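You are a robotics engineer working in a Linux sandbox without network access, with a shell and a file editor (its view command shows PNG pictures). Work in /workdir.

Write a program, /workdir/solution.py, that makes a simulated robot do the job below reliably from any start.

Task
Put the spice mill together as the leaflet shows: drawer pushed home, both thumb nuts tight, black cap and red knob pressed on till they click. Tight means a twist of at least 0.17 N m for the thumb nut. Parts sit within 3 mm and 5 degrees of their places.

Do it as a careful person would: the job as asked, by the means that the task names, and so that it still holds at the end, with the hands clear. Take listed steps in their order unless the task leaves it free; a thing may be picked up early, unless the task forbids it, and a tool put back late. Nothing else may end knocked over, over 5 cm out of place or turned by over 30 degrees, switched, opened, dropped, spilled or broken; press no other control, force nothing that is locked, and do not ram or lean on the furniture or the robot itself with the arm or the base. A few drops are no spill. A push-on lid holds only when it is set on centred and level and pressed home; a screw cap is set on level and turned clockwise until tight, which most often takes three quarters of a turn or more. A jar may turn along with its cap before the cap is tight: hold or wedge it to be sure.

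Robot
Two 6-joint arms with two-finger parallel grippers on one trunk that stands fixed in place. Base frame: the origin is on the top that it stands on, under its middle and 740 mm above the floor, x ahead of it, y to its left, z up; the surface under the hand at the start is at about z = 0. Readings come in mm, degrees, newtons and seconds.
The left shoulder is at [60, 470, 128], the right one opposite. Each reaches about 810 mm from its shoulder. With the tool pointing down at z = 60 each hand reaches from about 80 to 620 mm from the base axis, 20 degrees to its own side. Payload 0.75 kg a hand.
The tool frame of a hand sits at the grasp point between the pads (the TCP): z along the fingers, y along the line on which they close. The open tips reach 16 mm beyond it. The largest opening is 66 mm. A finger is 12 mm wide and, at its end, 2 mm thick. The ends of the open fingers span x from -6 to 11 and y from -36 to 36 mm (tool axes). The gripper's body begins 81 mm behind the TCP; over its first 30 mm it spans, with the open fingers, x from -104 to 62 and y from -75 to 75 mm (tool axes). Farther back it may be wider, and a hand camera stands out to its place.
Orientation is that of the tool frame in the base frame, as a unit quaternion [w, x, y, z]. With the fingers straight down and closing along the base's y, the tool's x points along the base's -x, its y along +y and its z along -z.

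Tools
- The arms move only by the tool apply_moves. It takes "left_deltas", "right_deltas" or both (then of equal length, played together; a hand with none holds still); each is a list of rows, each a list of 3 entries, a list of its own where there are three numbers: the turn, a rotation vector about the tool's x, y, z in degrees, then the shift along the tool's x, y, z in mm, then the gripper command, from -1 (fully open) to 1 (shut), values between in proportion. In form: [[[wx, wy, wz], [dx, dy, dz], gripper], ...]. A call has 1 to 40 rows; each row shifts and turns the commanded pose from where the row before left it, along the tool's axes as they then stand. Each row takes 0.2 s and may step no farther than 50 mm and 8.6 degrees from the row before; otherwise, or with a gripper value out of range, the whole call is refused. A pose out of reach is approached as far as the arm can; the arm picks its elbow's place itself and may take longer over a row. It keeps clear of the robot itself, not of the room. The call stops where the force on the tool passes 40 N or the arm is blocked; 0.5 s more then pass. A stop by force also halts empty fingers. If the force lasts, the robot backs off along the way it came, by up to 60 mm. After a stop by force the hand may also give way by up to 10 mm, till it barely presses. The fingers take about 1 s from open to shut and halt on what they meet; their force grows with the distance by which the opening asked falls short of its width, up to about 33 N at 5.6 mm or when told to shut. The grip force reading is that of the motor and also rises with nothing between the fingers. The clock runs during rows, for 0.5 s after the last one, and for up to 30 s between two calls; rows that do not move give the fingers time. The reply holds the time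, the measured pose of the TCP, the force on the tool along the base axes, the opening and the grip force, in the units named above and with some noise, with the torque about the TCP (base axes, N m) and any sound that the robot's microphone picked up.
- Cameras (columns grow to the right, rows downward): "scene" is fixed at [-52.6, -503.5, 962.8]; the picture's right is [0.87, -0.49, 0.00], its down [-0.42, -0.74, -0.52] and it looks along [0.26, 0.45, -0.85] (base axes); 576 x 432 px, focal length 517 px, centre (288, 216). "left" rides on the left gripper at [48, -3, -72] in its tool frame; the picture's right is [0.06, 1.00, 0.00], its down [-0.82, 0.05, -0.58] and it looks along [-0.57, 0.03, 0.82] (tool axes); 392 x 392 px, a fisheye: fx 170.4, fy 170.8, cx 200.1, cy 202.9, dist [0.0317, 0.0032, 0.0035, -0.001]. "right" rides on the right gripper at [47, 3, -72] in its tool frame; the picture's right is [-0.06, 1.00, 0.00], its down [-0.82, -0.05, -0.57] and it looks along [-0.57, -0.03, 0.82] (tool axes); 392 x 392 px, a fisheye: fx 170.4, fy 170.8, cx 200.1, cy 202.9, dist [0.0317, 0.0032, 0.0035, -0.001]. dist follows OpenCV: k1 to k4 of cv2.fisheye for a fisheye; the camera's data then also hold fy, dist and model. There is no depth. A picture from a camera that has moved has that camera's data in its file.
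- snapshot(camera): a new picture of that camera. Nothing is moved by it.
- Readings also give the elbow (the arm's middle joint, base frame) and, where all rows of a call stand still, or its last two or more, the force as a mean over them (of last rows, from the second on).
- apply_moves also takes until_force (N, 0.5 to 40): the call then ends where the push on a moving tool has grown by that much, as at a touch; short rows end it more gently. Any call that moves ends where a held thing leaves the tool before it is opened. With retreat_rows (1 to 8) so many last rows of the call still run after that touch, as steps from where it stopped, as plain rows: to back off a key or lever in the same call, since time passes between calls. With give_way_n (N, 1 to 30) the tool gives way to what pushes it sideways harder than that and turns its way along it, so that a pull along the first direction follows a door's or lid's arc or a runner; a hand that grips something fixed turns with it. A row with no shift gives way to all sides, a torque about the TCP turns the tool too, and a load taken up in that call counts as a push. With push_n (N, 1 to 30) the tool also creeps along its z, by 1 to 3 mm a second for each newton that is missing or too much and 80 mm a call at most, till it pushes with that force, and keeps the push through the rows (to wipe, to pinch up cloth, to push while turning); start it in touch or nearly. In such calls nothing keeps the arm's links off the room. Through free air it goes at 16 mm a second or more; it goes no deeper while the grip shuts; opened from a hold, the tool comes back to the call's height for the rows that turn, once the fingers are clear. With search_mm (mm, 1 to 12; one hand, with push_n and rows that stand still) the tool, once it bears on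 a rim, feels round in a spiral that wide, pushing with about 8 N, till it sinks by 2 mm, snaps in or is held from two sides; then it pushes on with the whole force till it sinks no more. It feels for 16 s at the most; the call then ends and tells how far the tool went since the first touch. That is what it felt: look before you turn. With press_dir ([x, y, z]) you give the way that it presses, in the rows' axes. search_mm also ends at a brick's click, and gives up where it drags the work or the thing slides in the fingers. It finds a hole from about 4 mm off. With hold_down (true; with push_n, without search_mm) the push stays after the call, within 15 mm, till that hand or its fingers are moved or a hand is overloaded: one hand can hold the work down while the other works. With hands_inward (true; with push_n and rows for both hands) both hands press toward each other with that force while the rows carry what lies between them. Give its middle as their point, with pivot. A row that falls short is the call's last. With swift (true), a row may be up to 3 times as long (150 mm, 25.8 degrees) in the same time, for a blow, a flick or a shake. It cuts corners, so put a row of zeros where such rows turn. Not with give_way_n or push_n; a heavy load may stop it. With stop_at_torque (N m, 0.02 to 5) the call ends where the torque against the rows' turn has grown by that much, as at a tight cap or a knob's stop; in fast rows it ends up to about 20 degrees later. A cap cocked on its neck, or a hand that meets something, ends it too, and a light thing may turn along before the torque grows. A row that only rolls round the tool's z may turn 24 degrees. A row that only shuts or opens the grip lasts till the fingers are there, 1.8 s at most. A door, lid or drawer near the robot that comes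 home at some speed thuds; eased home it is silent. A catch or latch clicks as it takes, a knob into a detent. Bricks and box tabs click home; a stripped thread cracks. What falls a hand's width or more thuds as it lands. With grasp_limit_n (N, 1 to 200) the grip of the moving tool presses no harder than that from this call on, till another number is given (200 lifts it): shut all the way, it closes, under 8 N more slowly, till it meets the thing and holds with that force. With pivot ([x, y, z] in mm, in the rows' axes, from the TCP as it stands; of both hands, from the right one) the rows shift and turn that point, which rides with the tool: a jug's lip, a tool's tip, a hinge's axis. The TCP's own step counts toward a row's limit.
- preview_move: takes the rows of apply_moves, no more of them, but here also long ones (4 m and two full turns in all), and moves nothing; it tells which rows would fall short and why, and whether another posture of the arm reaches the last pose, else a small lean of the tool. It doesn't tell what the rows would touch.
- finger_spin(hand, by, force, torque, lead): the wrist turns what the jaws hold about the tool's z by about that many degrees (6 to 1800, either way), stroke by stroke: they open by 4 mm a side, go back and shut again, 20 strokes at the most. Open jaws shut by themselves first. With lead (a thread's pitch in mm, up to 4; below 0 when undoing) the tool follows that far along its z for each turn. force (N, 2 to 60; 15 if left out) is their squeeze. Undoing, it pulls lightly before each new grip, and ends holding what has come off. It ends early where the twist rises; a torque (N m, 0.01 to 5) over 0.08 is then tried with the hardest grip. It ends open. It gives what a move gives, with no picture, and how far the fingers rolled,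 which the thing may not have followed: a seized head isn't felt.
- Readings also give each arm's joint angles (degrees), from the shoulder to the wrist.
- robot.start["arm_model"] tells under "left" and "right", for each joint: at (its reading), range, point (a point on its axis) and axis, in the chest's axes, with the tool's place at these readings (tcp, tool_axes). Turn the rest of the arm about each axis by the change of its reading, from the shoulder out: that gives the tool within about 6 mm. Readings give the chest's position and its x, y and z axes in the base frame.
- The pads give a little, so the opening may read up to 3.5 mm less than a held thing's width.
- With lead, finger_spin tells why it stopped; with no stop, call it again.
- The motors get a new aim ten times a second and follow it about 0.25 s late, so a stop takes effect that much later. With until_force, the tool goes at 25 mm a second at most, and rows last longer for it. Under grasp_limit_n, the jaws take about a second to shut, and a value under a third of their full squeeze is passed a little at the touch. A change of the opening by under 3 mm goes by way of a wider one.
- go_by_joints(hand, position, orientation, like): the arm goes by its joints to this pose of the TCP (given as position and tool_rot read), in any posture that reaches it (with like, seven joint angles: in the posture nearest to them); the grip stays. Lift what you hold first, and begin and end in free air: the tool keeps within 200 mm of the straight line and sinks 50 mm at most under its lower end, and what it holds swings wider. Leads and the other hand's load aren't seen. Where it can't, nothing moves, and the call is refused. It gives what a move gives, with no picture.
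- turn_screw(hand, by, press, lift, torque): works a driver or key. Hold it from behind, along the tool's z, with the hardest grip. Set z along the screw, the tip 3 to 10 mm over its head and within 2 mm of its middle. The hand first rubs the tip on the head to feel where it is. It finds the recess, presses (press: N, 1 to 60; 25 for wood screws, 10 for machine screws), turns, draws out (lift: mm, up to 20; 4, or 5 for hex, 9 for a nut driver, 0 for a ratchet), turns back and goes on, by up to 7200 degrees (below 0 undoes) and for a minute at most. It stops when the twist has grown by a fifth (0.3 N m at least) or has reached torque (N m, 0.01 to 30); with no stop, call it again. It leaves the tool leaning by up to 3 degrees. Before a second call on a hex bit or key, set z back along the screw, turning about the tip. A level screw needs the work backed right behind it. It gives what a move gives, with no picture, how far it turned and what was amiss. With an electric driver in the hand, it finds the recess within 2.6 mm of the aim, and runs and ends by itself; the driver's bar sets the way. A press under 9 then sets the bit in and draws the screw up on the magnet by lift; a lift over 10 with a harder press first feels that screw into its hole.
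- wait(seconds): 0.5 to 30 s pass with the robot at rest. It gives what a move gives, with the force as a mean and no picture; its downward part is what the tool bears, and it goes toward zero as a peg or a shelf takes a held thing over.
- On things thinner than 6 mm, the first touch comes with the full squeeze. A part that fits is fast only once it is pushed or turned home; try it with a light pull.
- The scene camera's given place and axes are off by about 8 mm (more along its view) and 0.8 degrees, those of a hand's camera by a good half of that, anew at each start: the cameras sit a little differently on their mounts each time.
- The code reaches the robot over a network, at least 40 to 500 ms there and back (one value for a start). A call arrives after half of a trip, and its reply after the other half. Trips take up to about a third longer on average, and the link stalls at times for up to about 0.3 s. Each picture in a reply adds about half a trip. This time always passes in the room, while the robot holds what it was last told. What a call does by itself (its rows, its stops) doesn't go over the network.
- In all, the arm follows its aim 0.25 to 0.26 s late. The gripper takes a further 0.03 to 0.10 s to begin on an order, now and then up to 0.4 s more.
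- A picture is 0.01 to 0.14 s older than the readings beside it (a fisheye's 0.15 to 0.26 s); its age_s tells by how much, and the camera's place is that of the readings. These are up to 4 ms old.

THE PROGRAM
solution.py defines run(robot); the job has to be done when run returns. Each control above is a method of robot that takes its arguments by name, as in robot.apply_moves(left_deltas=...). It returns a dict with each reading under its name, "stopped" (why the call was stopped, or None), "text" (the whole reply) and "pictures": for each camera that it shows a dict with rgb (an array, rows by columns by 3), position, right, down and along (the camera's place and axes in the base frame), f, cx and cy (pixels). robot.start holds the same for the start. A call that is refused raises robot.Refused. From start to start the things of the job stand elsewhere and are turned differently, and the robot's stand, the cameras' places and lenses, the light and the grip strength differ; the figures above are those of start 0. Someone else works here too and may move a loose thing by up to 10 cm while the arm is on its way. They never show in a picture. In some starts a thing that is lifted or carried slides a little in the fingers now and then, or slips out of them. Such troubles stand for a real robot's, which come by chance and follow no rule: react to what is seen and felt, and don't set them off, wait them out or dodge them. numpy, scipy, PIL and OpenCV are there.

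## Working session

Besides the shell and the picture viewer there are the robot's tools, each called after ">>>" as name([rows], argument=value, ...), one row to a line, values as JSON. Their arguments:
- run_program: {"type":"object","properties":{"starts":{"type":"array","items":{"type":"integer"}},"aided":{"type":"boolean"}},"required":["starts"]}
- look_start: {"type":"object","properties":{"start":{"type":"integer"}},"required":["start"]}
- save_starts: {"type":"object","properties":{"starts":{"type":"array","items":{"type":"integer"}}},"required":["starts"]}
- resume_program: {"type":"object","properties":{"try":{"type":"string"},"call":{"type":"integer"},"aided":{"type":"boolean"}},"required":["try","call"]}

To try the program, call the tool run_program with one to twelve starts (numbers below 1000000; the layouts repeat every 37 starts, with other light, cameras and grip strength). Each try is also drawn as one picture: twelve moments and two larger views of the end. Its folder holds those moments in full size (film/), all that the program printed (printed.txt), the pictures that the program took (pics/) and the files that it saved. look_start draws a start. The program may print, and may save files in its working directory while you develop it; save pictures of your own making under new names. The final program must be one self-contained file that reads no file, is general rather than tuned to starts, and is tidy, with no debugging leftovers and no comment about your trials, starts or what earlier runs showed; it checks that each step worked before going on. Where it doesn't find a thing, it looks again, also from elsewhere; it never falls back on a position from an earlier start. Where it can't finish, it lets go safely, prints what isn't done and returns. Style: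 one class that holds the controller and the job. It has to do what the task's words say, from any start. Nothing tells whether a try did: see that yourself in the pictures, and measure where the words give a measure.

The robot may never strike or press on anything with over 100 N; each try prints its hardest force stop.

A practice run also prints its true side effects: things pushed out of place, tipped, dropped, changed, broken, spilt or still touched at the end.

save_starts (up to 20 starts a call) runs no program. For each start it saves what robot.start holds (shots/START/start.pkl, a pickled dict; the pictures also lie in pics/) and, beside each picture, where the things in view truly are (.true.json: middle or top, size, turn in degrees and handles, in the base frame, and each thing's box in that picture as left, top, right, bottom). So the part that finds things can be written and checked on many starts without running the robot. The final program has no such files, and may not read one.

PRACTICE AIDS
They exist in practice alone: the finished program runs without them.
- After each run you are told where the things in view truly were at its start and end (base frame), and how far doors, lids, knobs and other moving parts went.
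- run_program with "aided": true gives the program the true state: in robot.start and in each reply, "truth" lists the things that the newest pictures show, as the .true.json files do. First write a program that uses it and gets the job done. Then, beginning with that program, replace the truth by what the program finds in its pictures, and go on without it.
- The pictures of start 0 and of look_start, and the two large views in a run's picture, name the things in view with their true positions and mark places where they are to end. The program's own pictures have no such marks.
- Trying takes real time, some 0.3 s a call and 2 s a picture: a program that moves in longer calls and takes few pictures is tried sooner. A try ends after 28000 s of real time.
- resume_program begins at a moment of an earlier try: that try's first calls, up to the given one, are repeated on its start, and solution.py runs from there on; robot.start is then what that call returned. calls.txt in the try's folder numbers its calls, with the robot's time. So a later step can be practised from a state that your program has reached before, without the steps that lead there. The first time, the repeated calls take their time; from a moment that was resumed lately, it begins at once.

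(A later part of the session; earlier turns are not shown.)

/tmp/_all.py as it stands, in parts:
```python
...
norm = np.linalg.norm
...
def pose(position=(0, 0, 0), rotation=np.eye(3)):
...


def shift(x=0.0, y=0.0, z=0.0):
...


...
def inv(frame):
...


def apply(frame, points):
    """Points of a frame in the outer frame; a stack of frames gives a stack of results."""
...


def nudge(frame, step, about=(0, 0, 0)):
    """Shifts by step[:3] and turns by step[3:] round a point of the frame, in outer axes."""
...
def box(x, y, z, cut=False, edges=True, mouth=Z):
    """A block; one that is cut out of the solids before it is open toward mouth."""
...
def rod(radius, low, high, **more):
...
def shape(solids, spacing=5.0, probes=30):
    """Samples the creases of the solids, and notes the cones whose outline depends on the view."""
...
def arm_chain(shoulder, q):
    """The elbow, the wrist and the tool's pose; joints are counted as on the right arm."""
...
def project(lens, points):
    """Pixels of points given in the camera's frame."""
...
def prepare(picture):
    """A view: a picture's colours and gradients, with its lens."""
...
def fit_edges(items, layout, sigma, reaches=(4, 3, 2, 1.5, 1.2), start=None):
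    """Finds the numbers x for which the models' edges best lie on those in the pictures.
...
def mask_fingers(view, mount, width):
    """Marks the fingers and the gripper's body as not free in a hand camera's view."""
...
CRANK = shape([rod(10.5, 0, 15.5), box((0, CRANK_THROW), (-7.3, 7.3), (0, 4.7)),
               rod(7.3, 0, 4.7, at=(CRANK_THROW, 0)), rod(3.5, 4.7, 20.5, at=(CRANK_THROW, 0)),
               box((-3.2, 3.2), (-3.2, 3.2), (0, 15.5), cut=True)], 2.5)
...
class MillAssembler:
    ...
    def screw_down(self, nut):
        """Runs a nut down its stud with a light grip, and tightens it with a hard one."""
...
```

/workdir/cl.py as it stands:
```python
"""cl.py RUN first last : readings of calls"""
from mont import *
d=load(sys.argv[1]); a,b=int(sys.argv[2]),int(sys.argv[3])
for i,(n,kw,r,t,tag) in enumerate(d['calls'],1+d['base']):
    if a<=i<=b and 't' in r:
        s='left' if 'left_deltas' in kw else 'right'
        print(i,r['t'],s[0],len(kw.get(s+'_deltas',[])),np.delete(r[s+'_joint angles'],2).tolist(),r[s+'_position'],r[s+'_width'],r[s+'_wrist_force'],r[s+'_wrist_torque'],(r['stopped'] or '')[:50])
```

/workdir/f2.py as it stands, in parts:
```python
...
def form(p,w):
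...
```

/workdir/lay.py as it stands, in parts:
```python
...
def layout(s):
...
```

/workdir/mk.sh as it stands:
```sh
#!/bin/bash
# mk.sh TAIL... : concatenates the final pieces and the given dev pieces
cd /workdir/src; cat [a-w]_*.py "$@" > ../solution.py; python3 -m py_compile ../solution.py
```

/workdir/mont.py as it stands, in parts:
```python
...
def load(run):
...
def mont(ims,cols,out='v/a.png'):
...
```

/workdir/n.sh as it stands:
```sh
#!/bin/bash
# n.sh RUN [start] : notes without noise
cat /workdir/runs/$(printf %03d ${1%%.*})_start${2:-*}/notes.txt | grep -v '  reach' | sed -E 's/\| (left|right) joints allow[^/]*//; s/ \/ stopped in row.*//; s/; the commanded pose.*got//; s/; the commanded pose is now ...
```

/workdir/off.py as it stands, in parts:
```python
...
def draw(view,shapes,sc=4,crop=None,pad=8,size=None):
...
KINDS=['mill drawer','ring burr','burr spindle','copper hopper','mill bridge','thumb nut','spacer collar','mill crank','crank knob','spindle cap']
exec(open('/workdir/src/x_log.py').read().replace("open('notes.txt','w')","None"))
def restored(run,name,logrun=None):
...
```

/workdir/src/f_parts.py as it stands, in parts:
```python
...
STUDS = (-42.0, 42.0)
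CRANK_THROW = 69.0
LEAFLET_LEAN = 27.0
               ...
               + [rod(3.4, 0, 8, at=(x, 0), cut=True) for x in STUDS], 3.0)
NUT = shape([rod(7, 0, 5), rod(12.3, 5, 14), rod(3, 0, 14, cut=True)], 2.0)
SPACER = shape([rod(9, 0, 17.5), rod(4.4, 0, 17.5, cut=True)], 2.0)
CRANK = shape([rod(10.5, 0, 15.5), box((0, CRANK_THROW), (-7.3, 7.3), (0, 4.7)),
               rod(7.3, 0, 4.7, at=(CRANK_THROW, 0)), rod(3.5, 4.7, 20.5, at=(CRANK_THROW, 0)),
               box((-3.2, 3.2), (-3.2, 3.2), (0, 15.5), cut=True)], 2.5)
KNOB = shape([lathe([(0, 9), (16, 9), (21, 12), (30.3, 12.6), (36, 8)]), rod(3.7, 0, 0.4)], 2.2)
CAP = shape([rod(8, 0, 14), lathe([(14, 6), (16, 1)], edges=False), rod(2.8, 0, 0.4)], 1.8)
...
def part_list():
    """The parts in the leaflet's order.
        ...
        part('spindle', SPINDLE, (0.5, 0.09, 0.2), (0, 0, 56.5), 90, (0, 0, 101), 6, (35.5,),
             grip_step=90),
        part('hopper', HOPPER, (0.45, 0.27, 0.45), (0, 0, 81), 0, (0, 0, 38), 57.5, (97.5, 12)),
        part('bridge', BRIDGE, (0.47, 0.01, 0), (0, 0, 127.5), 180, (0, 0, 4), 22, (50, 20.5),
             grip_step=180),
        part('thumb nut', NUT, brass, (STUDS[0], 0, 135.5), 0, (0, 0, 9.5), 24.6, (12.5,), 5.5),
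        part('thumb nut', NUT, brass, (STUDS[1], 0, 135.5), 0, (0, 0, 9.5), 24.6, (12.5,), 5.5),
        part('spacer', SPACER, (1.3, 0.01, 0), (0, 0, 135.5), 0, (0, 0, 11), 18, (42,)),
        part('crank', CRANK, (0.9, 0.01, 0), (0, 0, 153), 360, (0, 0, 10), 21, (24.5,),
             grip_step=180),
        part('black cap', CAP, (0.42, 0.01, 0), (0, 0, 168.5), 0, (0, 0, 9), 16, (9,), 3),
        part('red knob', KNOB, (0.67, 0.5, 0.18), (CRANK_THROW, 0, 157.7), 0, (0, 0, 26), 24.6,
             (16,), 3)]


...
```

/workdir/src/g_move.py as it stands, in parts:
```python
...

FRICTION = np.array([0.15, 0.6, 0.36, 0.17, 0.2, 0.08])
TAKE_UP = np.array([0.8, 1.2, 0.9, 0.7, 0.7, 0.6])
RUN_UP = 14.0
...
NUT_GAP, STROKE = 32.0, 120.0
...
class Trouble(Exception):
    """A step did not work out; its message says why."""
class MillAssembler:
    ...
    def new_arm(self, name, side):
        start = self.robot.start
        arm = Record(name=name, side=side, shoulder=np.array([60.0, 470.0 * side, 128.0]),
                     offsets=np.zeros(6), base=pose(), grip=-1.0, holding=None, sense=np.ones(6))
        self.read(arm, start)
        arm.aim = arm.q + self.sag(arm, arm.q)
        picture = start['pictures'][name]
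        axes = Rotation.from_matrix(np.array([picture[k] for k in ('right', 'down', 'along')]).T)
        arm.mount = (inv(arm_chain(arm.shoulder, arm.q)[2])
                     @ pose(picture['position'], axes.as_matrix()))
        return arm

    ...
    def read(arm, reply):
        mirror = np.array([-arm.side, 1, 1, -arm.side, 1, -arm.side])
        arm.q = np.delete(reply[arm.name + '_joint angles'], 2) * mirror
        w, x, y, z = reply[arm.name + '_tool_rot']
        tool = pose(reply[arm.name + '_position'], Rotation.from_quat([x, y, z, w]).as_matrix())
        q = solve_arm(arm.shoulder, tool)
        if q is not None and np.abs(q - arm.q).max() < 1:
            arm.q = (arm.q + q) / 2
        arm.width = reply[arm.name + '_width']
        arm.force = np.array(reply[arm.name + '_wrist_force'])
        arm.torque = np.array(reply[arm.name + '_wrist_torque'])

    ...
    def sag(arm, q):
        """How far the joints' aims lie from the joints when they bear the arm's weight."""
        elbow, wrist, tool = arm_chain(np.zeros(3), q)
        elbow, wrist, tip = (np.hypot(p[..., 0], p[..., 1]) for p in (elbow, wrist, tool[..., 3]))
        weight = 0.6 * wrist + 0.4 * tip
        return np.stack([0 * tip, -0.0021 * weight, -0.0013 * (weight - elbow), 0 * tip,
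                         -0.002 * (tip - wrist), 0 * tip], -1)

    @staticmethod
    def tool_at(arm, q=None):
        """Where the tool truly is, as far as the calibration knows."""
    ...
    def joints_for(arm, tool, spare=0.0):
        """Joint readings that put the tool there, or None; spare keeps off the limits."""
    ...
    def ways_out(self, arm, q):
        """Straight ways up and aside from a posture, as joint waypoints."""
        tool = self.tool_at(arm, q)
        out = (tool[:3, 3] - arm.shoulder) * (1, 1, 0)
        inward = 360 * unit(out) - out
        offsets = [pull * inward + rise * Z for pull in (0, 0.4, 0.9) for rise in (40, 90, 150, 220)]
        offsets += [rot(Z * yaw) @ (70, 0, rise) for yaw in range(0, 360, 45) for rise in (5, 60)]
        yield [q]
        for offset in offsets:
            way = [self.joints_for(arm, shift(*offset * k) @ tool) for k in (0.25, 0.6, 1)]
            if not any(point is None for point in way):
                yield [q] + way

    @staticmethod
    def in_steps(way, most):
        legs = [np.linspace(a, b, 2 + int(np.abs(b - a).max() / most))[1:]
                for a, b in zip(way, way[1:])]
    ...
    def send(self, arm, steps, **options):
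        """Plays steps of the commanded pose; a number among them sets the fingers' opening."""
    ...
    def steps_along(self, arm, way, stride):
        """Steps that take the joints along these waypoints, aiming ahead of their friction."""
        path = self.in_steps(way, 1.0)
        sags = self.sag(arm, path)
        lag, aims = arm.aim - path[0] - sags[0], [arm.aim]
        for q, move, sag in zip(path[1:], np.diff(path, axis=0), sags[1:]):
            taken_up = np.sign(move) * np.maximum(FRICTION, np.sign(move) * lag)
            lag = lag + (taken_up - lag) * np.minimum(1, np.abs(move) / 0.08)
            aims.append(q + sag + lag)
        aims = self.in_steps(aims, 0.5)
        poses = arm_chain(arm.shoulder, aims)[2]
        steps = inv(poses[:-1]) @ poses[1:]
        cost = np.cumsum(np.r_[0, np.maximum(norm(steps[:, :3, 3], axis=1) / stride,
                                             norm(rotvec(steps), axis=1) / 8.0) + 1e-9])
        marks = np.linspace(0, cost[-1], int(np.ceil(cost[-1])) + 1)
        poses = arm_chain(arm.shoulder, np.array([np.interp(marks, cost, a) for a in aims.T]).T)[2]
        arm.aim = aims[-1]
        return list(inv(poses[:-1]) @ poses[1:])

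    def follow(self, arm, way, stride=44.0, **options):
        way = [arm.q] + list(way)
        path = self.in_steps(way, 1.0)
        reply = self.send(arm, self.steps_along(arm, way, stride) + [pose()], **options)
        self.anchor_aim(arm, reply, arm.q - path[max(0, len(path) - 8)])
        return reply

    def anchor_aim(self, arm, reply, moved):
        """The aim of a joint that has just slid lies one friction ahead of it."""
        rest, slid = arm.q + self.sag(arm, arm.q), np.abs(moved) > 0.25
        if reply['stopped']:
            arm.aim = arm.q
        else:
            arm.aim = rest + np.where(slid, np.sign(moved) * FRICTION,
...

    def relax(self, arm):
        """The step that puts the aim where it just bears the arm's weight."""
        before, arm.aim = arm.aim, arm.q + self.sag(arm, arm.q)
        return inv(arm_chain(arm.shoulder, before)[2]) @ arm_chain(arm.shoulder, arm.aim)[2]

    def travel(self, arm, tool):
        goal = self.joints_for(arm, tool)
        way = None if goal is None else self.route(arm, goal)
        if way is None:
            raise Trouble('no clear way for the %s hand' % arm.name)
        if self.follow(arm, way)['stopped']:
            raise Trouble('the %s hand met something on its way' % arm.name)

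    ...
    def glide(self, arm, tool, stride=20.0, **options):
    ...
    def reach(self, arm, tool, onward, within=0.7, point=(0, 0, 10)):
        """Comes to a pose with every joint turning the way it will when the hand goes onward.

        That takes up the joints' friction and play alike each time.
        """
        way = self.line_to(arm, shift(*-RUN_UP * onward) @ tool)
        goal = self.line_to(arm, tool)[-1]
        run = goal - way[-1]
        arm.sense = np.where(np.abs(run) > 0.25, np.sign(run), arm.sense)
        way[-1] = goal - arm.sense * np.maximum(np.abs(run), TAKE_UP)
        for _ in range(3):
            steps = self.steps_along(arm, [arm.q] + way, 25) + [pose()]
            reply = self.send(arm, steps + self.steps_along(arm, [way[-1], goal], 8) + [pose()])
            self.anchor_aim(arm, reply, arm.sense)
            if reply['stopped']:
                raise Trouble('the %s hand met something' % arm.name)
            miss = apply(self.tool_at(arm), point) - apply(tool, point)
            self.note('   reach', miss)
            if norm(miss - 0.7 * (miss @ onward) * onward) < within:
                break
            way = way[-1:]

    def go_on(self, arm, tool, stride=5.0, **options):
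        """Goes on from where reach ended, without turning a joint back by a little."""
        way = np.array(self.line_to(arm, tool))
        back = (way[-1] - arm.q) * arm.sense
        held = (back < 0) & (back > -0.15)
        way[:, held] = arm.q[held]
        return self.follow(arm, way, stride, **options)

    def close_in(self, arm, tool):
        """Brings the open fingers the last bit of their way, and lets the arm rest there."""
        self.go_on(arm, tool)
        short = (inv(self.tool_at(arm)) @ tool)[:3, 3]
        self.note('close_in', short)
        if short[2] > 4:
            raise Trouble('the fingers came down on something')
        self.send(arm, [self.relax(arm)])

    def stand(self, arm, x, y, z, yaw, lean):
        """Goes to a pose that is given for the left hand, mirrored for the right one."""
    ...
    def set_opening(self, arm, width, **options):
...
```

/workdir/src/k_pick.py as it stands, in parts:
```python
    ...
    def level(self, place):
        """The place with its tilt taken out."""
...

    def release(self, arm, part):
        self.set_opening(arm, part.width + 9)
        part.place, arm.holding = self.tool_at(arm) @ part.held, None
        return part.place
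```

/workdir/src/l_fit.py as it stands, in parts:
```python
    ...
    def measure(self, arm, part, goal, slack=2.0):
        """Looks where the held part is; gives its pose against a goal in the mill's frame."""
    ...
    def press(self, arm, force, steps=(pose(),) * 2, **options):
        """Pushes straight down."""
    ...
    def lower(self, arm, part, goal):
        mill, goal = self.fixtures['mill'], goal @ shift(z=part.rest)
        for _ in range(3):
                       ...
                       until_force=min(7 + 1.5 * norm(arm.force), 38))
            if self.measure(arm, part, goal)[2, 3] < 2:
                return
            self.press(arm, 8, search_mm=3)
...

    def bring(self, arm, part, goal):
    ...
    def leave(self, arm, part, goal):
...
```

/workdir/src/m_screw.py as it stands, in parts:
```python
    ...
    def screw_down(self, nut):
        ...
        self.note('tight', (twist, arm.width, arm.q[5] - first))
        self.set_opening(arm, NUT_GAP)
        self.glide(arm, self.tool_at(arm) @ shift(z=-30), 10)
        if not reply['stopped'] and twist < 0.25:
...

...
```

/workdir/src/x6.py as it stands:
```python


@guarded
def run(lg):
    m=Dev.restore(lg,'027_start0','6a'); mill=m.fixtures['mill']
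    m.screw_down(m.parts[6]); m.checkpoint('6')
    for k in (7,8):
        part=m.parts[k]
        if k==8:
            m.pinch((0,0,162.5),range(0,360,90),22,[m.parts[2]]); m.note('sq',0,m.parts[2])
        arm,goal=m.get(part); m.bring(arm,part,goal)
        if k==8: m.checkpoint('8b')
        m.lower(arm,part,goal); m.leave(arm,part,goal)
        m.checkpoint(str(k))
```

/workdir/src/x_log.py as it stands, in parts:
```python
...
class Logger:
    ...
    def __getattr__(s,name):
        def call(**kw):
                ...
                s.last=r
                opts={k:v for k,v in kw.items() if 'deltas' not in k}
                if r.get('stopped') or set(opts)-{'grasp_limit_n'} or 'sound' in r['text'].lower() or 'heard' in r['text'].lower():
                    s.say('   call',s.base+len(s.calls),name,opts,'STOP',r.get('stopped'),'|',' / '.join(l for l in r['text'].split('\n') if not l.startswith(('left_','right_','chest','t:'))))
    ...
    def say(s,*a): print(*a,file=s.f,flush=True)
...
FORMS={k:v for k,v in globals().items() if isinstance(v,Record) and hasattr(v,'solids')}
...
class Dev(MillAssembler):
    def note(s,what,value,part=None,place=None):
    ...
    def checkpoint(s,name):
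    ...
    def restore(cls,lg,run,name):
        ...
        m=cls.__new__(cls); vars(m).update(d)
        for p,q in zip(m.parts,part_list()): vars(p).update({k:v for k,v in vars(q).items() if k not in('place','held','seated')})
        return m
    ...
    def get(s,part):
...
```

```bash
cd /workdir && python3 - <<'EOF'
p='src/g_move.py'; s=open(p).read()
s=s.replace("FRICTION = np.array([0.15, 0.6, 0.36, 0.17, 0.2, 0.08])\n","")
s=s.replace("""        return np.stack([0 * tip, -0.0021 * weight, -0.0013 * (weight - elbow), 0 * tip,
                         -0.002 * (tip - wrist), 0 * tip], -1)
""","""        return np.stack([0 * tip, 0.2 - 0.003 * weight, -0.15 - 0.0009 * (weight - elbow), 0 * tip,
                         -0.002 * (tip - wrist), 0 * tip], -1)

    @staticmethod
    def friction(sag):
        \"\"\"How far an aim has to lead a joint before it slides; that grows with its load.\"\"\"
        return np.array([0.16, 0.2, 0.12, 0.18, 0.2, 0.08]) + np.abs(sag) * (0, 0.5, 0.65, 0, 0, 0)
""")
s=s.replace("np.maximum(FRICTION, np.sign(move) * lag)","np.maximum(self.friction(sag), np.sign(move) * lag)")
i=s.index("    def follow("); j=s.index("    def relax(")
s=s[:i]+'''    def follow(self, arm, way, stride=44.0, **options):
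        """Goes along joint waypoints; a joint that slid then has its aim one friction ahead."""
        way = [arm.q] + list(way)
        path = self.in_steps(way, 1.0)
        reply = self.send(arm, self.steps_along(arm, way, stride) + [pose()], **options)
        sag, moved = self.sag(arm, arm.q), arm.q - path[max(0, len(path) - 8)]
        friction = self.friction(sag)
        lead = np.where(np.abs(moved) > 0.12, np.sign(moved) * friction,
                        np.clip(arm.aim - arm.q - sag, -friction, friction))
        arm.aim = arm.q if reply['stopped'] else arm.q + sag + lead
        return reply

'''+s[j:]
i=s.index("        for _ in range(3):\n            steps = self.steps_along(arm, [arm.q] + way, 25)"); j=s.index("    def go_on(")
s=s[:i]+'''        for tries_left in (2, 1, 0):
            if self.follow(arm, way, 25)['stopped']:
                raise Trouble('the %s hand met something' % arm.name)
            way = way[-1:]
            if tries_left and np.any((goal - arm.q) * arm.sense < 0.25 * TAKE_UP):
                continue
            self.follow(arm, [0.45 * arm.q + 0.55 * goal], 8)
            self.go_on(arm, tool, 8)
            miss = apply(self.tool_at(arm), point) - apply(tool, point)
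            self.note('   reach', miss)
            if norm(miss - 0.7 * (miss @ onward) * onward) < within:
                break

'''+s[j:]
s=s.replace("""        self.go_on(arm, tool)
        short = (inv(self.tool_at(arm)) @ tool)[:3, 3]
        self.note('close_in', short)
        if short[2] > 4:
""","""        for _ in range(3):
            self.go_on(arm, tool)
            short = (inv(self.tool_at(arm)) @ tool)[:3, 3]
            self.note('close_in', short)
            if not 1.5 < short[2] < 8:
                break
        if short[2] > 3.5:
""")
s=s.replace("""            if not any(point is None for point in way):
                yield [q] + way
""","""            if not any(point is None for point in way):
                yield [q] + way
        for first in (q, self.joints_for(arm, tool @ shift(z=-35))):
            for lift in (10, 20, 35) if first is not None else ():
                yield [q, first, first - lift * np.eye(6)[1]]
""")
s=s.replace('"""Straight ways up and aside from a posture, as joint waypoints."""','"""Ways up and aside from a posture, as joint waypoints."""')
open(p,'w').write(s)
p='src/x6.py'; s=open(p).read()
s=s.replace("'027_start0','6a'","'028_start0','6'").replace("    m.screw_down(m.parts[6]); m.checkpoint('6')\n","")
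open(p,'w').write(s)
EOF
grep -n "FRICTION\|anchor_aim" src/*.py; ./mk.sh x_log.py x6.py
```

```text
(no output)
```

>>> resume_program(try="028_start0", call=326, aided=true)

```text
start 0: the program ran to its end; ended at 627 s after 67 calls; force stops 0; side effects: sm crank is still touched; picture: runs/029_start0/film.png
truly, at the start (base frame, mm): spice mill body middle [285.0, 80.0, 74.0], turned -90.0 degrees; mill drawer middle [398.0, 452.0, 35.0], turned -89.0 degrees; ring burr middle [203.0, 471.0, 30.0], turned 139.0 degrees; burr spindle middle [365.0, 300.0, 67.0], turned -90.0 degrees; copper hopper middle [393.0, 205.0, 23.0], turned -131.0 degrees; mill bridge middle [305.0, 413.0, 29.0], turned -90.0 degrees; spacer collar middle [334.0, -34.0, 9.0], turned -78.0 degrees; mill crank middle [187.0, -205.0, 21.0], turned 46.0 degrees; thumb nut middle [148.0, 27.0, 7.0], turned -177.0 degrees; thumb nut middle [210.0, -335.0, 7.0], turned -109.0 degrees; spindle cap middle [381.0, -36.0, 8.0], turned -38.0 degrees; crank knob middle [415.0, -173.0, 18.0], turned -148.0 degrees; spice mill leaflet middle [557.0, 169.0, 133.0], turned -91.0 degrees; mill works board middle [290.0, 370.0, 12.0], turned -90.0 degrees; mill crank board middle [266.0, -180.0, 5.0], turned -98.0 degrees
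truly, at the end (base frame, mm): spice mill body middle [285.0, 80.0, 74.0], turned -90.0 degrees; mill drawer middle [397.0, 452.0, 35.0], turned -89.0 degrees; ring burr middle [312.0, 80.0, 80.0], turned 90.0 degrees; burr spindle middle [312.0, 80.0, 117.0], turned -93.0 degrees; copper hopper middle [311.0, 80.0, 104.0], turned -34.0 degrees; mill bridge middle [312.0, 79.0, 132.0], turned -90.0 degrees; spacer collar middle [311.0, 80.0, 144.0], turned -98.0 degrees; mill crank middle [309.0, 45.0, 166.0], turned -92.0 degrees; thumb nut middle [312.0, 122.0, 142.0], turned -178.0 degrees; thumb nut middle [312.0, 38.0, 142.0], turned 104.0 degrees; crank knob middle [415.0, -173.0, 18.0], turned -148.0 degrees; spice mill leaflet middle [557.0, 169.0, 133.0], turned -91.0 degrees; mill works board middle [290.0, 370.0, 12.0], turned -90.0 degrees; shipping label middle [195.0, 670.0, 75.0], turned -90.0 degrees; label feeder middle [221.0, 670.0, 38.0], turned -90.0 degrees; mill crank board middle [266.0, -180.0, 5.0], turned -98.0 degrees
```

```bash
cd /workdir; ./n.sh 29 | tail -85; grep reach runs/029*/notes.txt | sed 's/.*reach//' | tr '\n' ' '
```

```text
326 p-1 536s plan 2.89 left -0.00
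329 p0 539s spacer check 0.40 @[335.9 -35.2 9.8] t0.6 err[ 2. -1. 1.] T0
333 p1 543s spacer check 0.45 @[335.7 -35. 9.4] t0.5 err[ 2. -1. 0.] T0
334 p1 546s close_in [-0.87 0.34 -0.61]
336 p2 546s spacer check 0.52 @[335.9 -36.2 11.5] t0.7 err[ 2. -2. 3.] T0
337 p2 548s spacer shut 16.10 @[335.9 -36.2 11.5] t0.7 err[ 2. -2. 3.] T0
339 p3 550s spacer held 0.43 held[ 2.3 0.1 11.4] ax[-1.3 -0.7] true[114. 21.5 41. ] y11 t0
341 p4 552s spacer measure 0.49 0.33 [-0.9 1.29 56.96] [ 0.52 1.25 -0.26] held[ 2.3 0.1 11.7] ax[-2.5 -0.5] true[ -1. 0.5 201. ] y-7 t1
348 p5 559s spacer measure 0.51 0.33 [-0.29 0.13 0.03] [-0.08 0.35 -0.04] held[ 2.3 0.1 11.6] ax[-2.6 -0.5] true[ 0. -0.5 189. ] y-7 t2
350 p6 562s spacer measure 0.34 0.34 [ 0.4 -0.21 0.11] [ 0.23 -1.02 0.01] held[ 2.5 0.2 11.1] ax[-2.1 -0.9] true[ 0. -0.5 144. ] y-7 t2
353 p7 565s spacer inspect 0.52 [-0.45 -0.04 2.33 0.42 -0.3 -0.37] true[ 0. -0.5 144. ] y-6 t0
CHECKPOINT 7 353
353 p7 565s stance 1.79 left [ 0. 0. -1.] [-1. -0. 0.]
360 p9 571s straddle [ 0.09 -0.09 16.58]
361 p9 573s close_in [-0.1 0.4 0.91]
363 p9 575s pinched 4.80 [-3.1 4.4 0.4]
366 p10 578s spindle sq 0 true[ 0. -0.5 117. ] y0 t0
366 p10 578s plan 3.76 right -30.00
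370 p11 585s crank check 0.31 @[ 188. -207.3 23.9] t1.0 err[ 1. -2. 3.] T0 y1
374 p12 589s crank check 0.25 @[ 187.8 -207.2 24.2] t1.8 err[ 1. -2. 3.] T0 y0
375 p12 590s close_in [0.21 0.17 0.69]
377 p13 591s crank check 0.27 @[ 187.8 -207.4 24.5] t2.3 err[ 1. -2. 3.] T0 y-0
378 p13 593s crank shut 20.60 @[ 187.8 -207.4 24.5] t2.3 err[ 1. -2. 3.] T0 y-0
380 p14 594s crank held 0.28 held[ 3.4 -0. 10.8] ax[29.9 -0.9] 
382 p15 600s crank measure 0.31 0.44 [-1.32 0.71 41.29] [ 0.35 -0.39 -0.42] held[ 3.1 -0. 11.3] ax[30.4 -1.1] true[ 32. 0.5 201. ] y-1 t2
386 p16 604s crank measure 0.32 0.41 [0.1 0.37 0.32] [0.61 0.3 0.02] held[ 3.4 -0.1 11. ] ax[30.1 -1.9] true[ 34. -0.5 187. ] y0 t2
CHECKPOINT 8b 386
388 p17 607s crank measure 0.30 0.43 [-0.23 0.1 2.27] [-0.38 -0.66 0.62] held[ 3.2 -0.1 11. ] ax[31.1 -1.3] true[ 34. -0.5 163. ] y0 t1
 call 389 {'push_n': 8, 'search_mm': 3} / the right tool went since the first touch: [-2.0, 0.3, -0.8]
390 p18 624s crank measure 0.30 0.46 [ 0.02 -1.05 1.56] [ 0.43 -1.43 -2.44] held[ 2.8 -0.1 10.5] ax[32.5 -1.3] true[ 34. -3.5 164. ] y-3 t1
393 p19 627s crank inspect 0.30 [ 1.23 -1.06 7.6 1.76 -0.18 -1.81] true[ 35. -3.5 166. ] y-2 t8
CHECKPOINT 8 393
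 [-0.25 -0.23  0.56]  [-1.39 -0.33 -0.42]  [-0.2  -0.03  0.34]  [ 0.16  0.14 -0.42]  [-0.81 -0.46 -1.9 ]  [ 0.63 -0.51  0.17] 
```

```bash
cd /workdir && python3 cl.py 29 386 393; python3 sh.py 29 "[16,17,18,19]" 450 4 "(60,0,340,280)"; ls runs/029_start0/film | tail -4
```

```text
387 606.6 r 8 [59.7, 30.9, 62.4, 19.6, 59.4, 142.1] [311.3, 74.8, 170.9] 20.6 [2.9, 1.2, 11.7] [-0.25, 0.08, 0.08] 
389 623.7 r 2 [60.7, 29.2, 65.5, 17.6, 55.4, 145.8] [309.3, 75.1, 169.8] 20.6 [-1.0, -11.7, 7.4] [0.11, -0.3, -0.12] 
391 624.9 r 1 [61.1, 30.2, 65.5, 17.7, 55.6, 145.6] [304.7, 77.4, 160.1] 30.8 [1.3, -1.5, 2.6] [0.06, -0.06, -0.06] 
392 626.8 r 7 [61.2, 30.1, 61.1, 16.6, 60.5, 147.8] [304.1, 76.6, 182.1] 30.7 [4.0, 2.7, -5.7] [0.18, -0.11, -0.08] 
08_585s.png
09_585s.png
10_624s.png
11_627s.png
```

View /workdir/v/a.png

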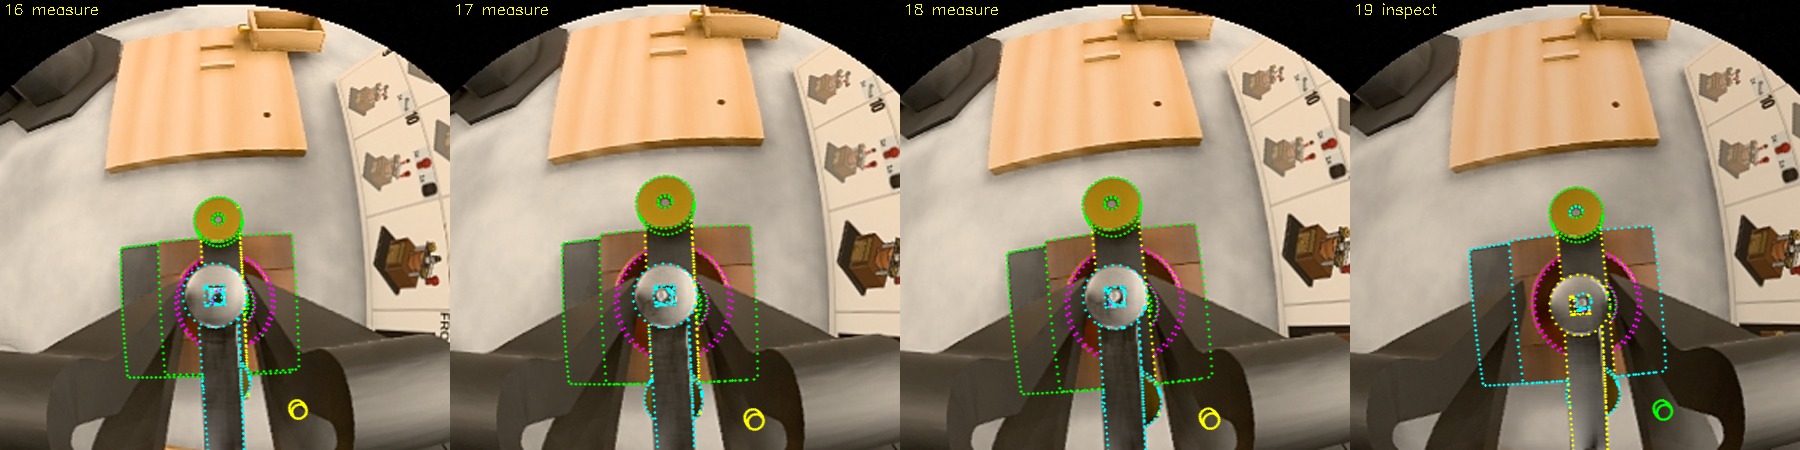

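```bash
cd /workdir && python3 - <<'EOF'
from lay import *
for t in layout(0): print(t['name'],t.get('size'),{k:v for k,v in t.items() if k not in('name','size','centre','yaw','tilt','box')})
d=load(29); print(d['calls'][389-326-1][2]['text'][-420:])
EOF
grep -n "go_by_joints" src/x*.py | head -3
```

```text
spice mill body [140.0, 175.0, 148.0] {'foot_top_z': [0.0, 148.0]}
mill drawer [59.0, 111.0, 36.0] {'foot_top_z': [17.0, 53.0]}
ring burr [48.0, 48.0, 26.0] {'foot_top_z': [17.0, 43.0]}
burr spindle [26.0, 26.0, 121.0] {'foot_top_z': [6.0, 127.0]}
copper hopper [58.0, 58.0, 46.0] {'foot_top_z': [0.0, 46.0]}
mill bridge [108.0, 22.0, 8.0] {'foot_top_z': [25.0, 33.0]}
spacer collar [18.0, 18.0, 18.0] {'foot_top_z': [0.0, 18.0]}
mill crank [90.0, 21.0, 21.0] {'foot_top_z': [10.0, 31.0]}
thumb nut [25.0, 25.0, 14.0] {'foot_top_z': [0.0, 14.0]}
thumb nut [25.0, 25.0, 14.0] {'foot_top_z': [0.0, 14.0]}
spindle cap [16.0, 16.0, 16.0] {'foot_top_z': [0.0, 16.0]}
crank knob [25.0, 24.0, 36.0] {'foot_top_z': [0.0, 36.0]}
spice mill leaflet [420.0, 193.0, 265.0] {'foot_top_z': [0.0, 265.0]}
mill works board [240.0, 230.0, 24.0] {'foot_top_z': [0.0, 25.0]}
mill crank board [200.0, 160.0, 10.0] {'foot_top_z': [0.0, 10.0]}
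, 10.37]
right_wrist_torque: [0.11, -0.3, -0.12]
right_width: 20.6
right_grasp_force: 33.1
right_joint angles: [60.7, 29.2, 0.0, 65.5, 17.6, 55.4, 145.8]
right_elbow: [156.3, -298.3, 360.4]
right joints allow a turn about the tool's z of: [20.0, -320.0]
the right tool went since the first touch: [-2.0, 0.3, -0.8]
chest position: [0.0, -0.1, 128.2]
chest axes: [[1.0, 0.0, 0.0001], [0.0, 1.0, 0.0], [-0.0001, 0.0, 1.0]]
src/x4.py:28:            r=lg.go_by_joints(hand=h,position=T[:3,3].tolist(),orientation=[qq[3],*qq[:3]]); aim[h]=q0[h].copy(); print(r['t'],r['text'][:300])
```

```bash
cd /workdir && python3 - <<'EOF'
from off import *
ims=[]
for r,i in (('29',11),('29',12),('20.2',None),('20.5',None),('20.10',None),('20.25',None)):
    d=load(r)
    idx=[i] if i is not None else [k for k,l in enumerate(d['log']) if l['tag']=='second' and any(a=='CRANK' and norm(p[:3,3])<170 and norm(project(prepare(l['pic']).lens,apply(p,CRANK.middle))-(200,160))<60 for a,p in l['shapes'])][:1]
    for k in idx:
        l=d['log'][k]; v=prepare(l['pic']); p=[p for a,p in l['shapes'] if a=='CRANK'][0]
        u=np.clip(project(v.lens,apply(p,CRANK.middle)).astype(int),70,321); c=(u[0]-70,u[1]-70,u[0]+70,u[1]+70)
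        ims+=[draw(v,[(CRANK,p)],crop=c,size=480)]; print(r,k)
mont(ims,3)
EOF
```

```text
29 11
29 12
20.2 27
20.5 26
20.10 36
20.25 28
```

View /workdir/v/a.png

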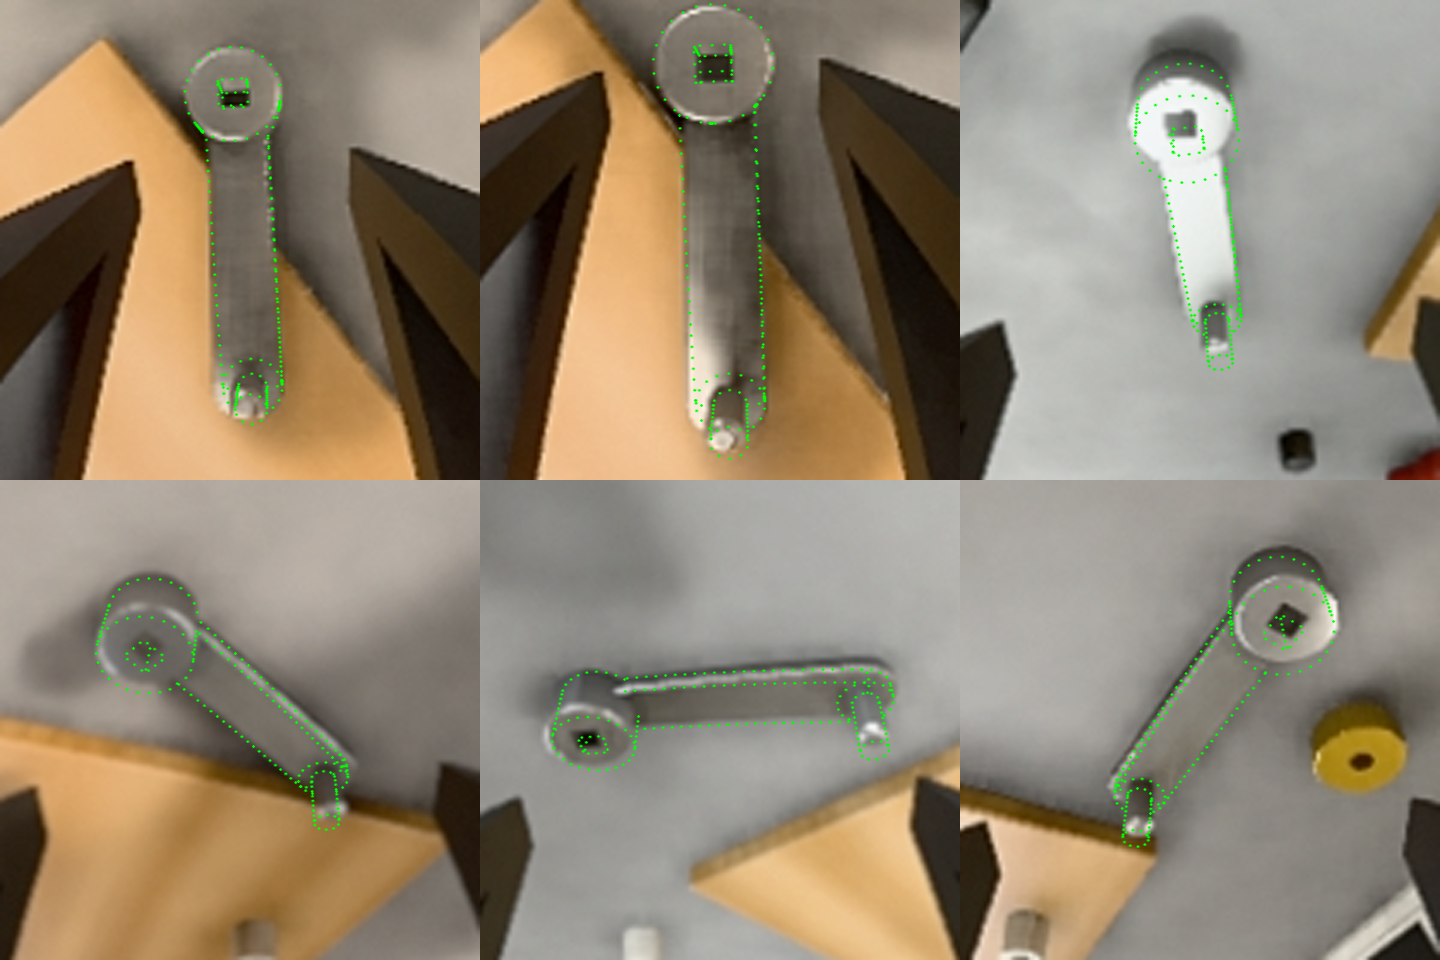

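```bash
cd /workdir && cat > p2.py <<'EOF'
from off import *
def views(key,runs,tags):
    out=[]
    for r in runs:
        d=load(r)
        for k,l in enumerate(d['log']):
            if l['tag'] in tags:
                for a,p in l.get('shapes',[]):
                    f=FORMS[a]
                    if a==key and norm(apply(p,f.middle))<190:
                        v=prepare(l['pic'])
                        if norm(project(v.lens,apply(p,f.middle))-(200,170))<70:
                            mask_fingers(v,l['mount'],l['read'][l['cam']+'_width']); out.append([v,p,(r,k)])
    return out
def refit(V,form,keep=False):
    tot=[]
    for e in V:
        v,p=e[:2]; f=fit_edges([(v,form,())],lambda x:[nudge(p,x,form.middle)],(3,3,3,3,3,3),(2,1.5,1.2,1.2) if keep else (1.5,1.2))
        q=nudge(p,f.x,form.middle); tot.append(f.score)
        if keep: e[1]=q
    return np.array(tot)
def tune(V,make,P,steps,rounds=3):
    for _ in range(3): s=refit(V,make(**P),True)
    print(s); V=[e for e,x in zip(V,s) if x>np.percentile(s,25)]
    for rnd in range(rounds):
        for k,st in steps.items():
            xs=P[k]+st*np.arange(-2,3); ys=[refit(V,make(**{**P,k:x})).mean() for x in xs]
            c=np.polyfit(xs,ys,2); P[k]=float(np.clip(-c[1]/2/c[0],xs[0],xs[-1]) if c[0]<0 else xs[np.argmax(ys)])
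            if rnd==rounds-1: print(k,'%.2f'%P[k],np.array(ys)*100)
            refit(V,make(**P),True)
    return V,P
if __name__=='__main__':
    V=views('CRANK',['29']+[f'20.{s}' for s in (2,5,10,14,19,23,25)],('check','first','second')); print(len(V))
    def make(h,w,t,L,e,pr,pt,sq):
        return shape([rod(10.5,0,h),box((0,L+e),(-w,w),(0,t)),rod(w,0,t,at=(L+e,0)),rod(pr,t,pt,at=(L,0)),box((-sq,sq),(-sq,sq),(0,h),cut=True)],1.5)
    V,P=tune(V,make,dict(h=15.,w=7.6,t=4.7,L=70.5,e=0,pr=3.5,pt=20,sq=3.2),dict(h=.6,w=.25,t=.5,L=.6,e=.5,pr=.25,pt=.7,sq=.2))
    f=make(**P); mont([draw(v,[(f,p)],size=420) for v,p,_ in V[:8]],4)
EOF
time python3 p2.py
```

```text
18
[0.32 0.27 0.25 0.42 0.35 0.28 0.3  0.32 0.28 0.42 0.22 0.22 0.2  0.41 0.26 0.38 0.42 0.31]
h 12.98 [35.44 35.65 35.64 35.4  34.99]
w 7.55 [34.4  35.39 35.59 35.21 33.89]
t 3.78 [35.15 35.53 35.54 35.56 35.18]
L 67.15 [35.67 35.76 35.57 35.38 35.16]
e 0.92 [35.62 35.64 35.65 35.75 35.56]
pr 3.69 [34.68 35.31 35.65 35.43 34.83]
pt 18.11 [35.25 35.52 35.67 35.55 35.32]
sq 2.95 [35.41 35.53 35.69 35.57 35.39]
real	0m10.966s
user	0m10.777s
sys	0m0.291s
```

View /workdir/v/a.png

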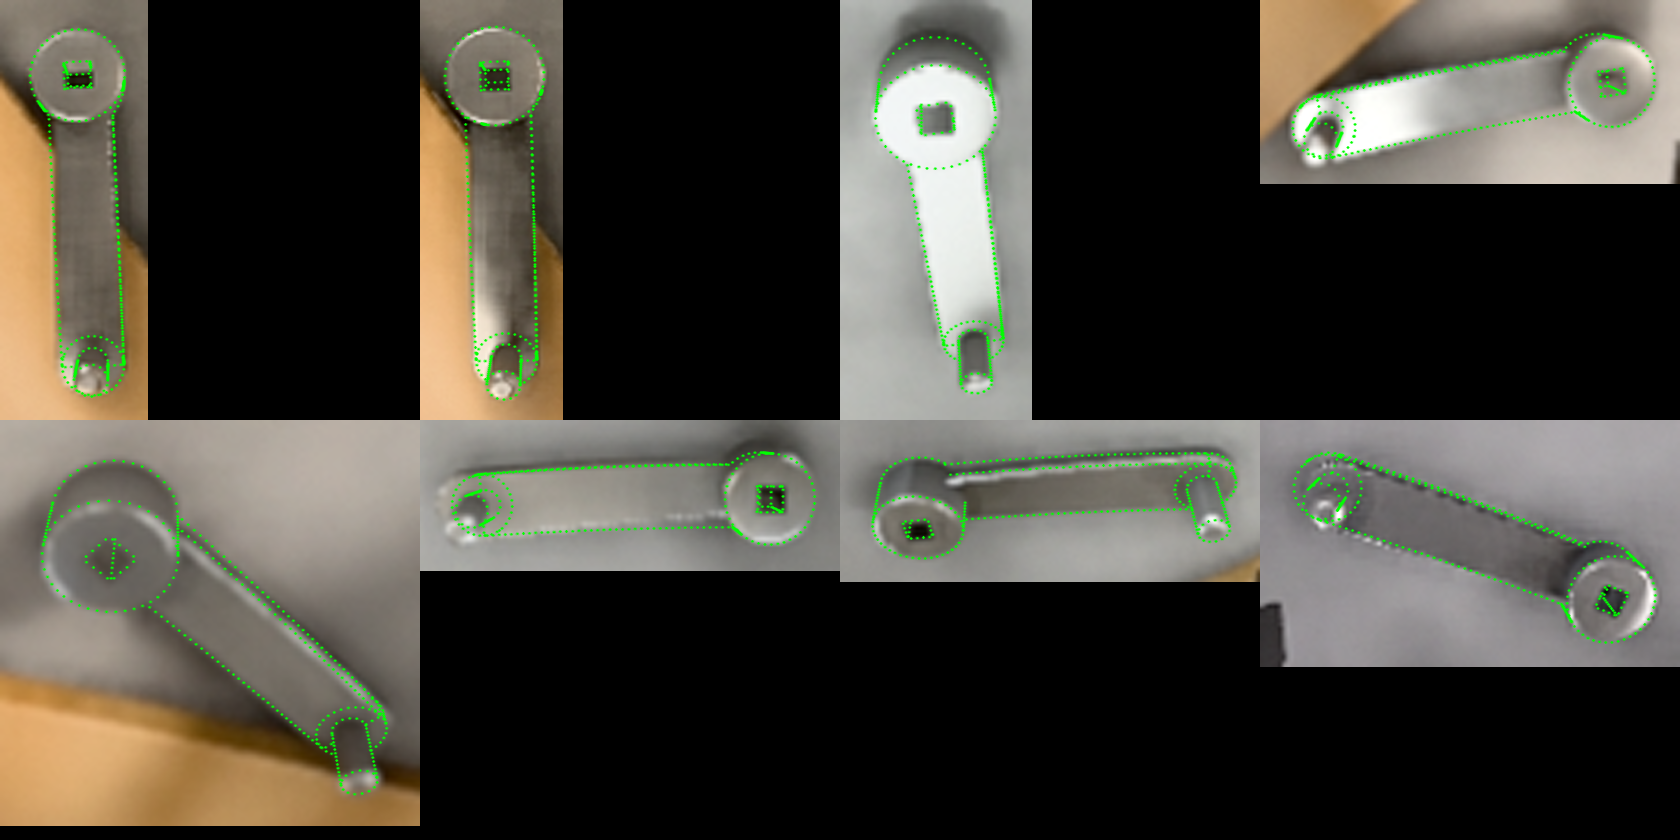

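```bash
cd /workdir && python3 - <<'EOF'
p='src/f_parts.py'; s=open(p).read()
i=s.index("CRANK = shape("); j=s.index("KNOB = shape(")
s=s[:i]+'''CRANK = shape([rod(11, 0, 14), box((0, 71), (-7.9, 7.9), (0, 4)), rod(7.9, 0, 4, at=(71, 0)),
               rod(3.8, 4, 19, at=(CRANK_THROW, 0)), rod(2.5, 19, 21, at=(CRANK_THROW, 0), edges=False),
               box((-3.1, 3.1), (-3.1, 3.1), (0, 14), cut=True)], 2.5)
'''+s[j:]
s=s.replace("CRANK_THROW = 69.0","CRANK_THROW = 70.0").replace("(0, 0, 153), 360, (0, 0, 10), 21,","(0, 0, 153), 360, (0, 0, 9), 22,")
s=s.replace("(0, 0, 168.5), 0, (0, 0, 9), 16, (9,), 3)","(0, 0, 167.5), 0, (0, 0, 9), 16, (10,), 3)").replace("(CRANK_THROW, 0, 157.7)","(CRANK_THROW, 0, 157)").replace("(16,), 3)]","(17,), 3)]")
s=s.replace("rod(12.3, 5, 14)","rod(12.4, 5, 14)")
open(p,'w').write(s)
p='src/g_move.py'; s=open(p).read()
i=s.index("    def relax("); j=s.index("    def travel(")
s=s[:i]+'''    def relax(self, arm):
        """Puts the aim where it just bears the arm's weight, so that nothing springs back."""
        arm.aim = arm.q + self.sag(arm, arm.q)
        tool = arm_chain(arm.shoulder, arm.aim)[2]
        x, y, z, w = Rotation.from_matrix(tool[:3, :3]).as_quat().tolist()
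        self.read(arm, self.robot.go_by_joints(
            hand=arm.name, position=tool[:3, 3].tolist(), orientation=[w, x, y, z],
            like=np.insert(arm.aim * arm.mirror, 2, 0).tolist()))

'''+s[j:]
s=s.replace("self.send(arm, [self.relax(arm)])","self.relax(arm)")
s=s.replace("""        mirror = np.array([-arm.side, 1, 1, -arm.side, 1, -arm.side])
        arm.q = np.delete(reply[arm.name + '_joint angles'], 2) * mirror
""","""        arm.q = np.delete(reply[arm.name + '_joint angles'], 2) * arm.mirror
""")
s=s.replace("offsets=np.zeros(6), base=pose(), grip=-1.0, holding=None, sense=np.ones(6))","mirror=np.array([-side, 1, 1, -side, 1, -side]), offsets=np.zeros(6),\n                     base=pose(), grip=-1.0, holding=None, sense=np.ones(6))")
open(p,'w').write(s)
p='src/m_screw.py'; s=open(p).read()
s=s.replace("self.send(arm, [self.relax(arm)])","self.relax(arm)")
s=s.replace("""        self.set_opening(arm, NUT_GAP)
        self.glide(""","""        self.relax(arm)
        self.set_opening(arm, NUT_GAP)
        self.glide(""")
open(p,'w').write(s)
p='src/k_pick.py'; s=open(p).read()
s=s.replace("""    def release(self, arm, part):
""","""    def release(self, arm, part):
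        self.relax(arm)
""")
open(p,'w').write(s)
p='src/l_fit.py'; s=open(p).read()
s=s.replace("[2, 3] < 2:","[2, 3] < 3:").replace("        arm.aim = arm.q\n        return reply","        self.relax(arm)\n        return reply")
open(p,'w').write(s)
p='src/x_log.py'; s=open(p).read()
s=s.replace("        for p,q in zip(m.parts,part_list())","        for a in m.arms: a.mirror=np.array([-a.side,1,1,-a.side,1,-a.side])\n        for p,q in zip(m.parts,part_list())")
s=s.replace("opts={k:v for k,v in kw.items() if 'deltas' not in k}","opts={k:v for k,v in kw.items() if 'deltas' not in k and name!='go_by_joints'}")
s=s.replace("'sound' in r['text'].lower() or 'heard' in r['text'].lower()","any(w in r['text'].lower() for w in('sound','heard','click','thud'))")
open(p,'w').write(s)
open('src/x6.py','w').write('''

@guarded
def run(lg):
    m=Dev.restore(lg,'029_start0','8b'); mill=m.fixtures['mill']; arm=m.arms[1]; part=m.parts[8]; goal=part.seat
    m.measure(arm,part,goal,4); m.lower(arm,part,goal); m.leave(arm,part,goal); m.checkpoint('8')
    m.parts[10].seat=m.level(part.sits)@shift(CRANK_THROW,0,4)
    for k in (9,10):
        part=m.parts[k]
        arm,goal=m.get(part); m.bring(arm,part,goal); m.checkpoint(f'{k}b')
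        m.go_on(arm,mill.place@goal@shift(z=-3)@inv(part.held)); m.measure(arm,part,goal)
        for f in (8,14,20,28):
            r=m.press(arm,f); m.measure(arm,part,goal)
            if 'click' in r['text']: lg.say({k:v for k,v in r.items() if not k.startswith(('left','right','chest','text','truth'))}); break
        m.leave(arm,part,goal)
        m.checkpoint(str(k))
''')
EOF
./mk.sh x_log.py x6.py
```

```text
(no output)
```

>>> resume_program(try="029_start0", call=386, aided=true)

```text
start 0: the program ran to its end; ended at 718 s after 112 calls; force stops 0; side effects: none; picture: runs/030_start0/film.png
truly, at the start (base frame, mm): spice mill body middle [285.0, 80.0, 74.0], turned -90.0 degrees; mill drawer middle [398.0, 452.0, 35.0], turned -89.0 degrees; ring burr middle [203.0, 471.0, 30.0], turned 139.0 degrees; burr spindle middle [365.0, 300.0, 67.0], turned -90.0 degrees; copper hopper middle [393.0, 205.0, 23.0], turned -131.0 degrees; mill bridge middle [305.0, 413.0, 29.0], turned -90.0 degrees; spacer collar middle [334.0, -34.0, 9.0], turned -78.0 degrees; mill crank middle [187.0, -205.0, 21.0], turned 46.0 degrees; thumb nut middle [148.0, 27.0, 7.0], turned -177.0 degrees; thumb nut middle [210.0, -335.0, 7.0], turned -109.0 degrees; spindle cap middle [381.0, -36.0, 8.0], turned -38.0 degrees; crank knob middle [415.0, -173.0, 18.0], turned -148.0 degrees; spice mill leaflet middle [557.0, 169.0, 133.0], turned -91.0 degrees; mill works board middle [290.0, 370.0, 12.0], turned -90.0 degrees; mill crank board middle [266.0, -180.0, 5.0], turned -98.0 degrees
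truly, at the end (base frame, mm): spice mill body middle [285.0, 80.0, 74.0], turned -90.0 degrees; mill drawer middle [397.0, 452.0, 35.0], turned -89.0 degrees; ring burr middle [312.0, 80.0, 80.0], turned 90.0 degrees; burr spindle middle [312.0, 80.0, 117.0], turned -88.0 degrees; copper hopper middle [311.0, 80.0, 104.0], turned -34.0 degrees; mill bridge middle [313.0, 79.0, 132.0], turned -90.0 degrees; spacer collar middle [313.0, 80.0, 144.0], turned -78.0 degrees; mill crank middle [313.0, 45.0, 161.0], turned -88.0 degrees; thumb nut middle [312.0, 122.0, 142.0], turned -178.0 degrees; thumb nut middle [312.0, 38.0, 142.0], turned 104.0 degrees; spindle cap middle [312.0, 80.0, 177.0], turned -124.0 degrees; crank knob middle [315.0, 9.0, 171.0], turned -180.0 degrees; mill works board middle [290.0, 370.0, 12.0], turned -90.0 degrees; shipping label middle [195.0, 670.0, 75.0], turned -90.0 degrees; mill crank board middle [266.0, -180.0, 5.0], turned -98.0 degrees; label feeder middle [221.0, 670.0, 38.0], turned -90.0 degrees
```

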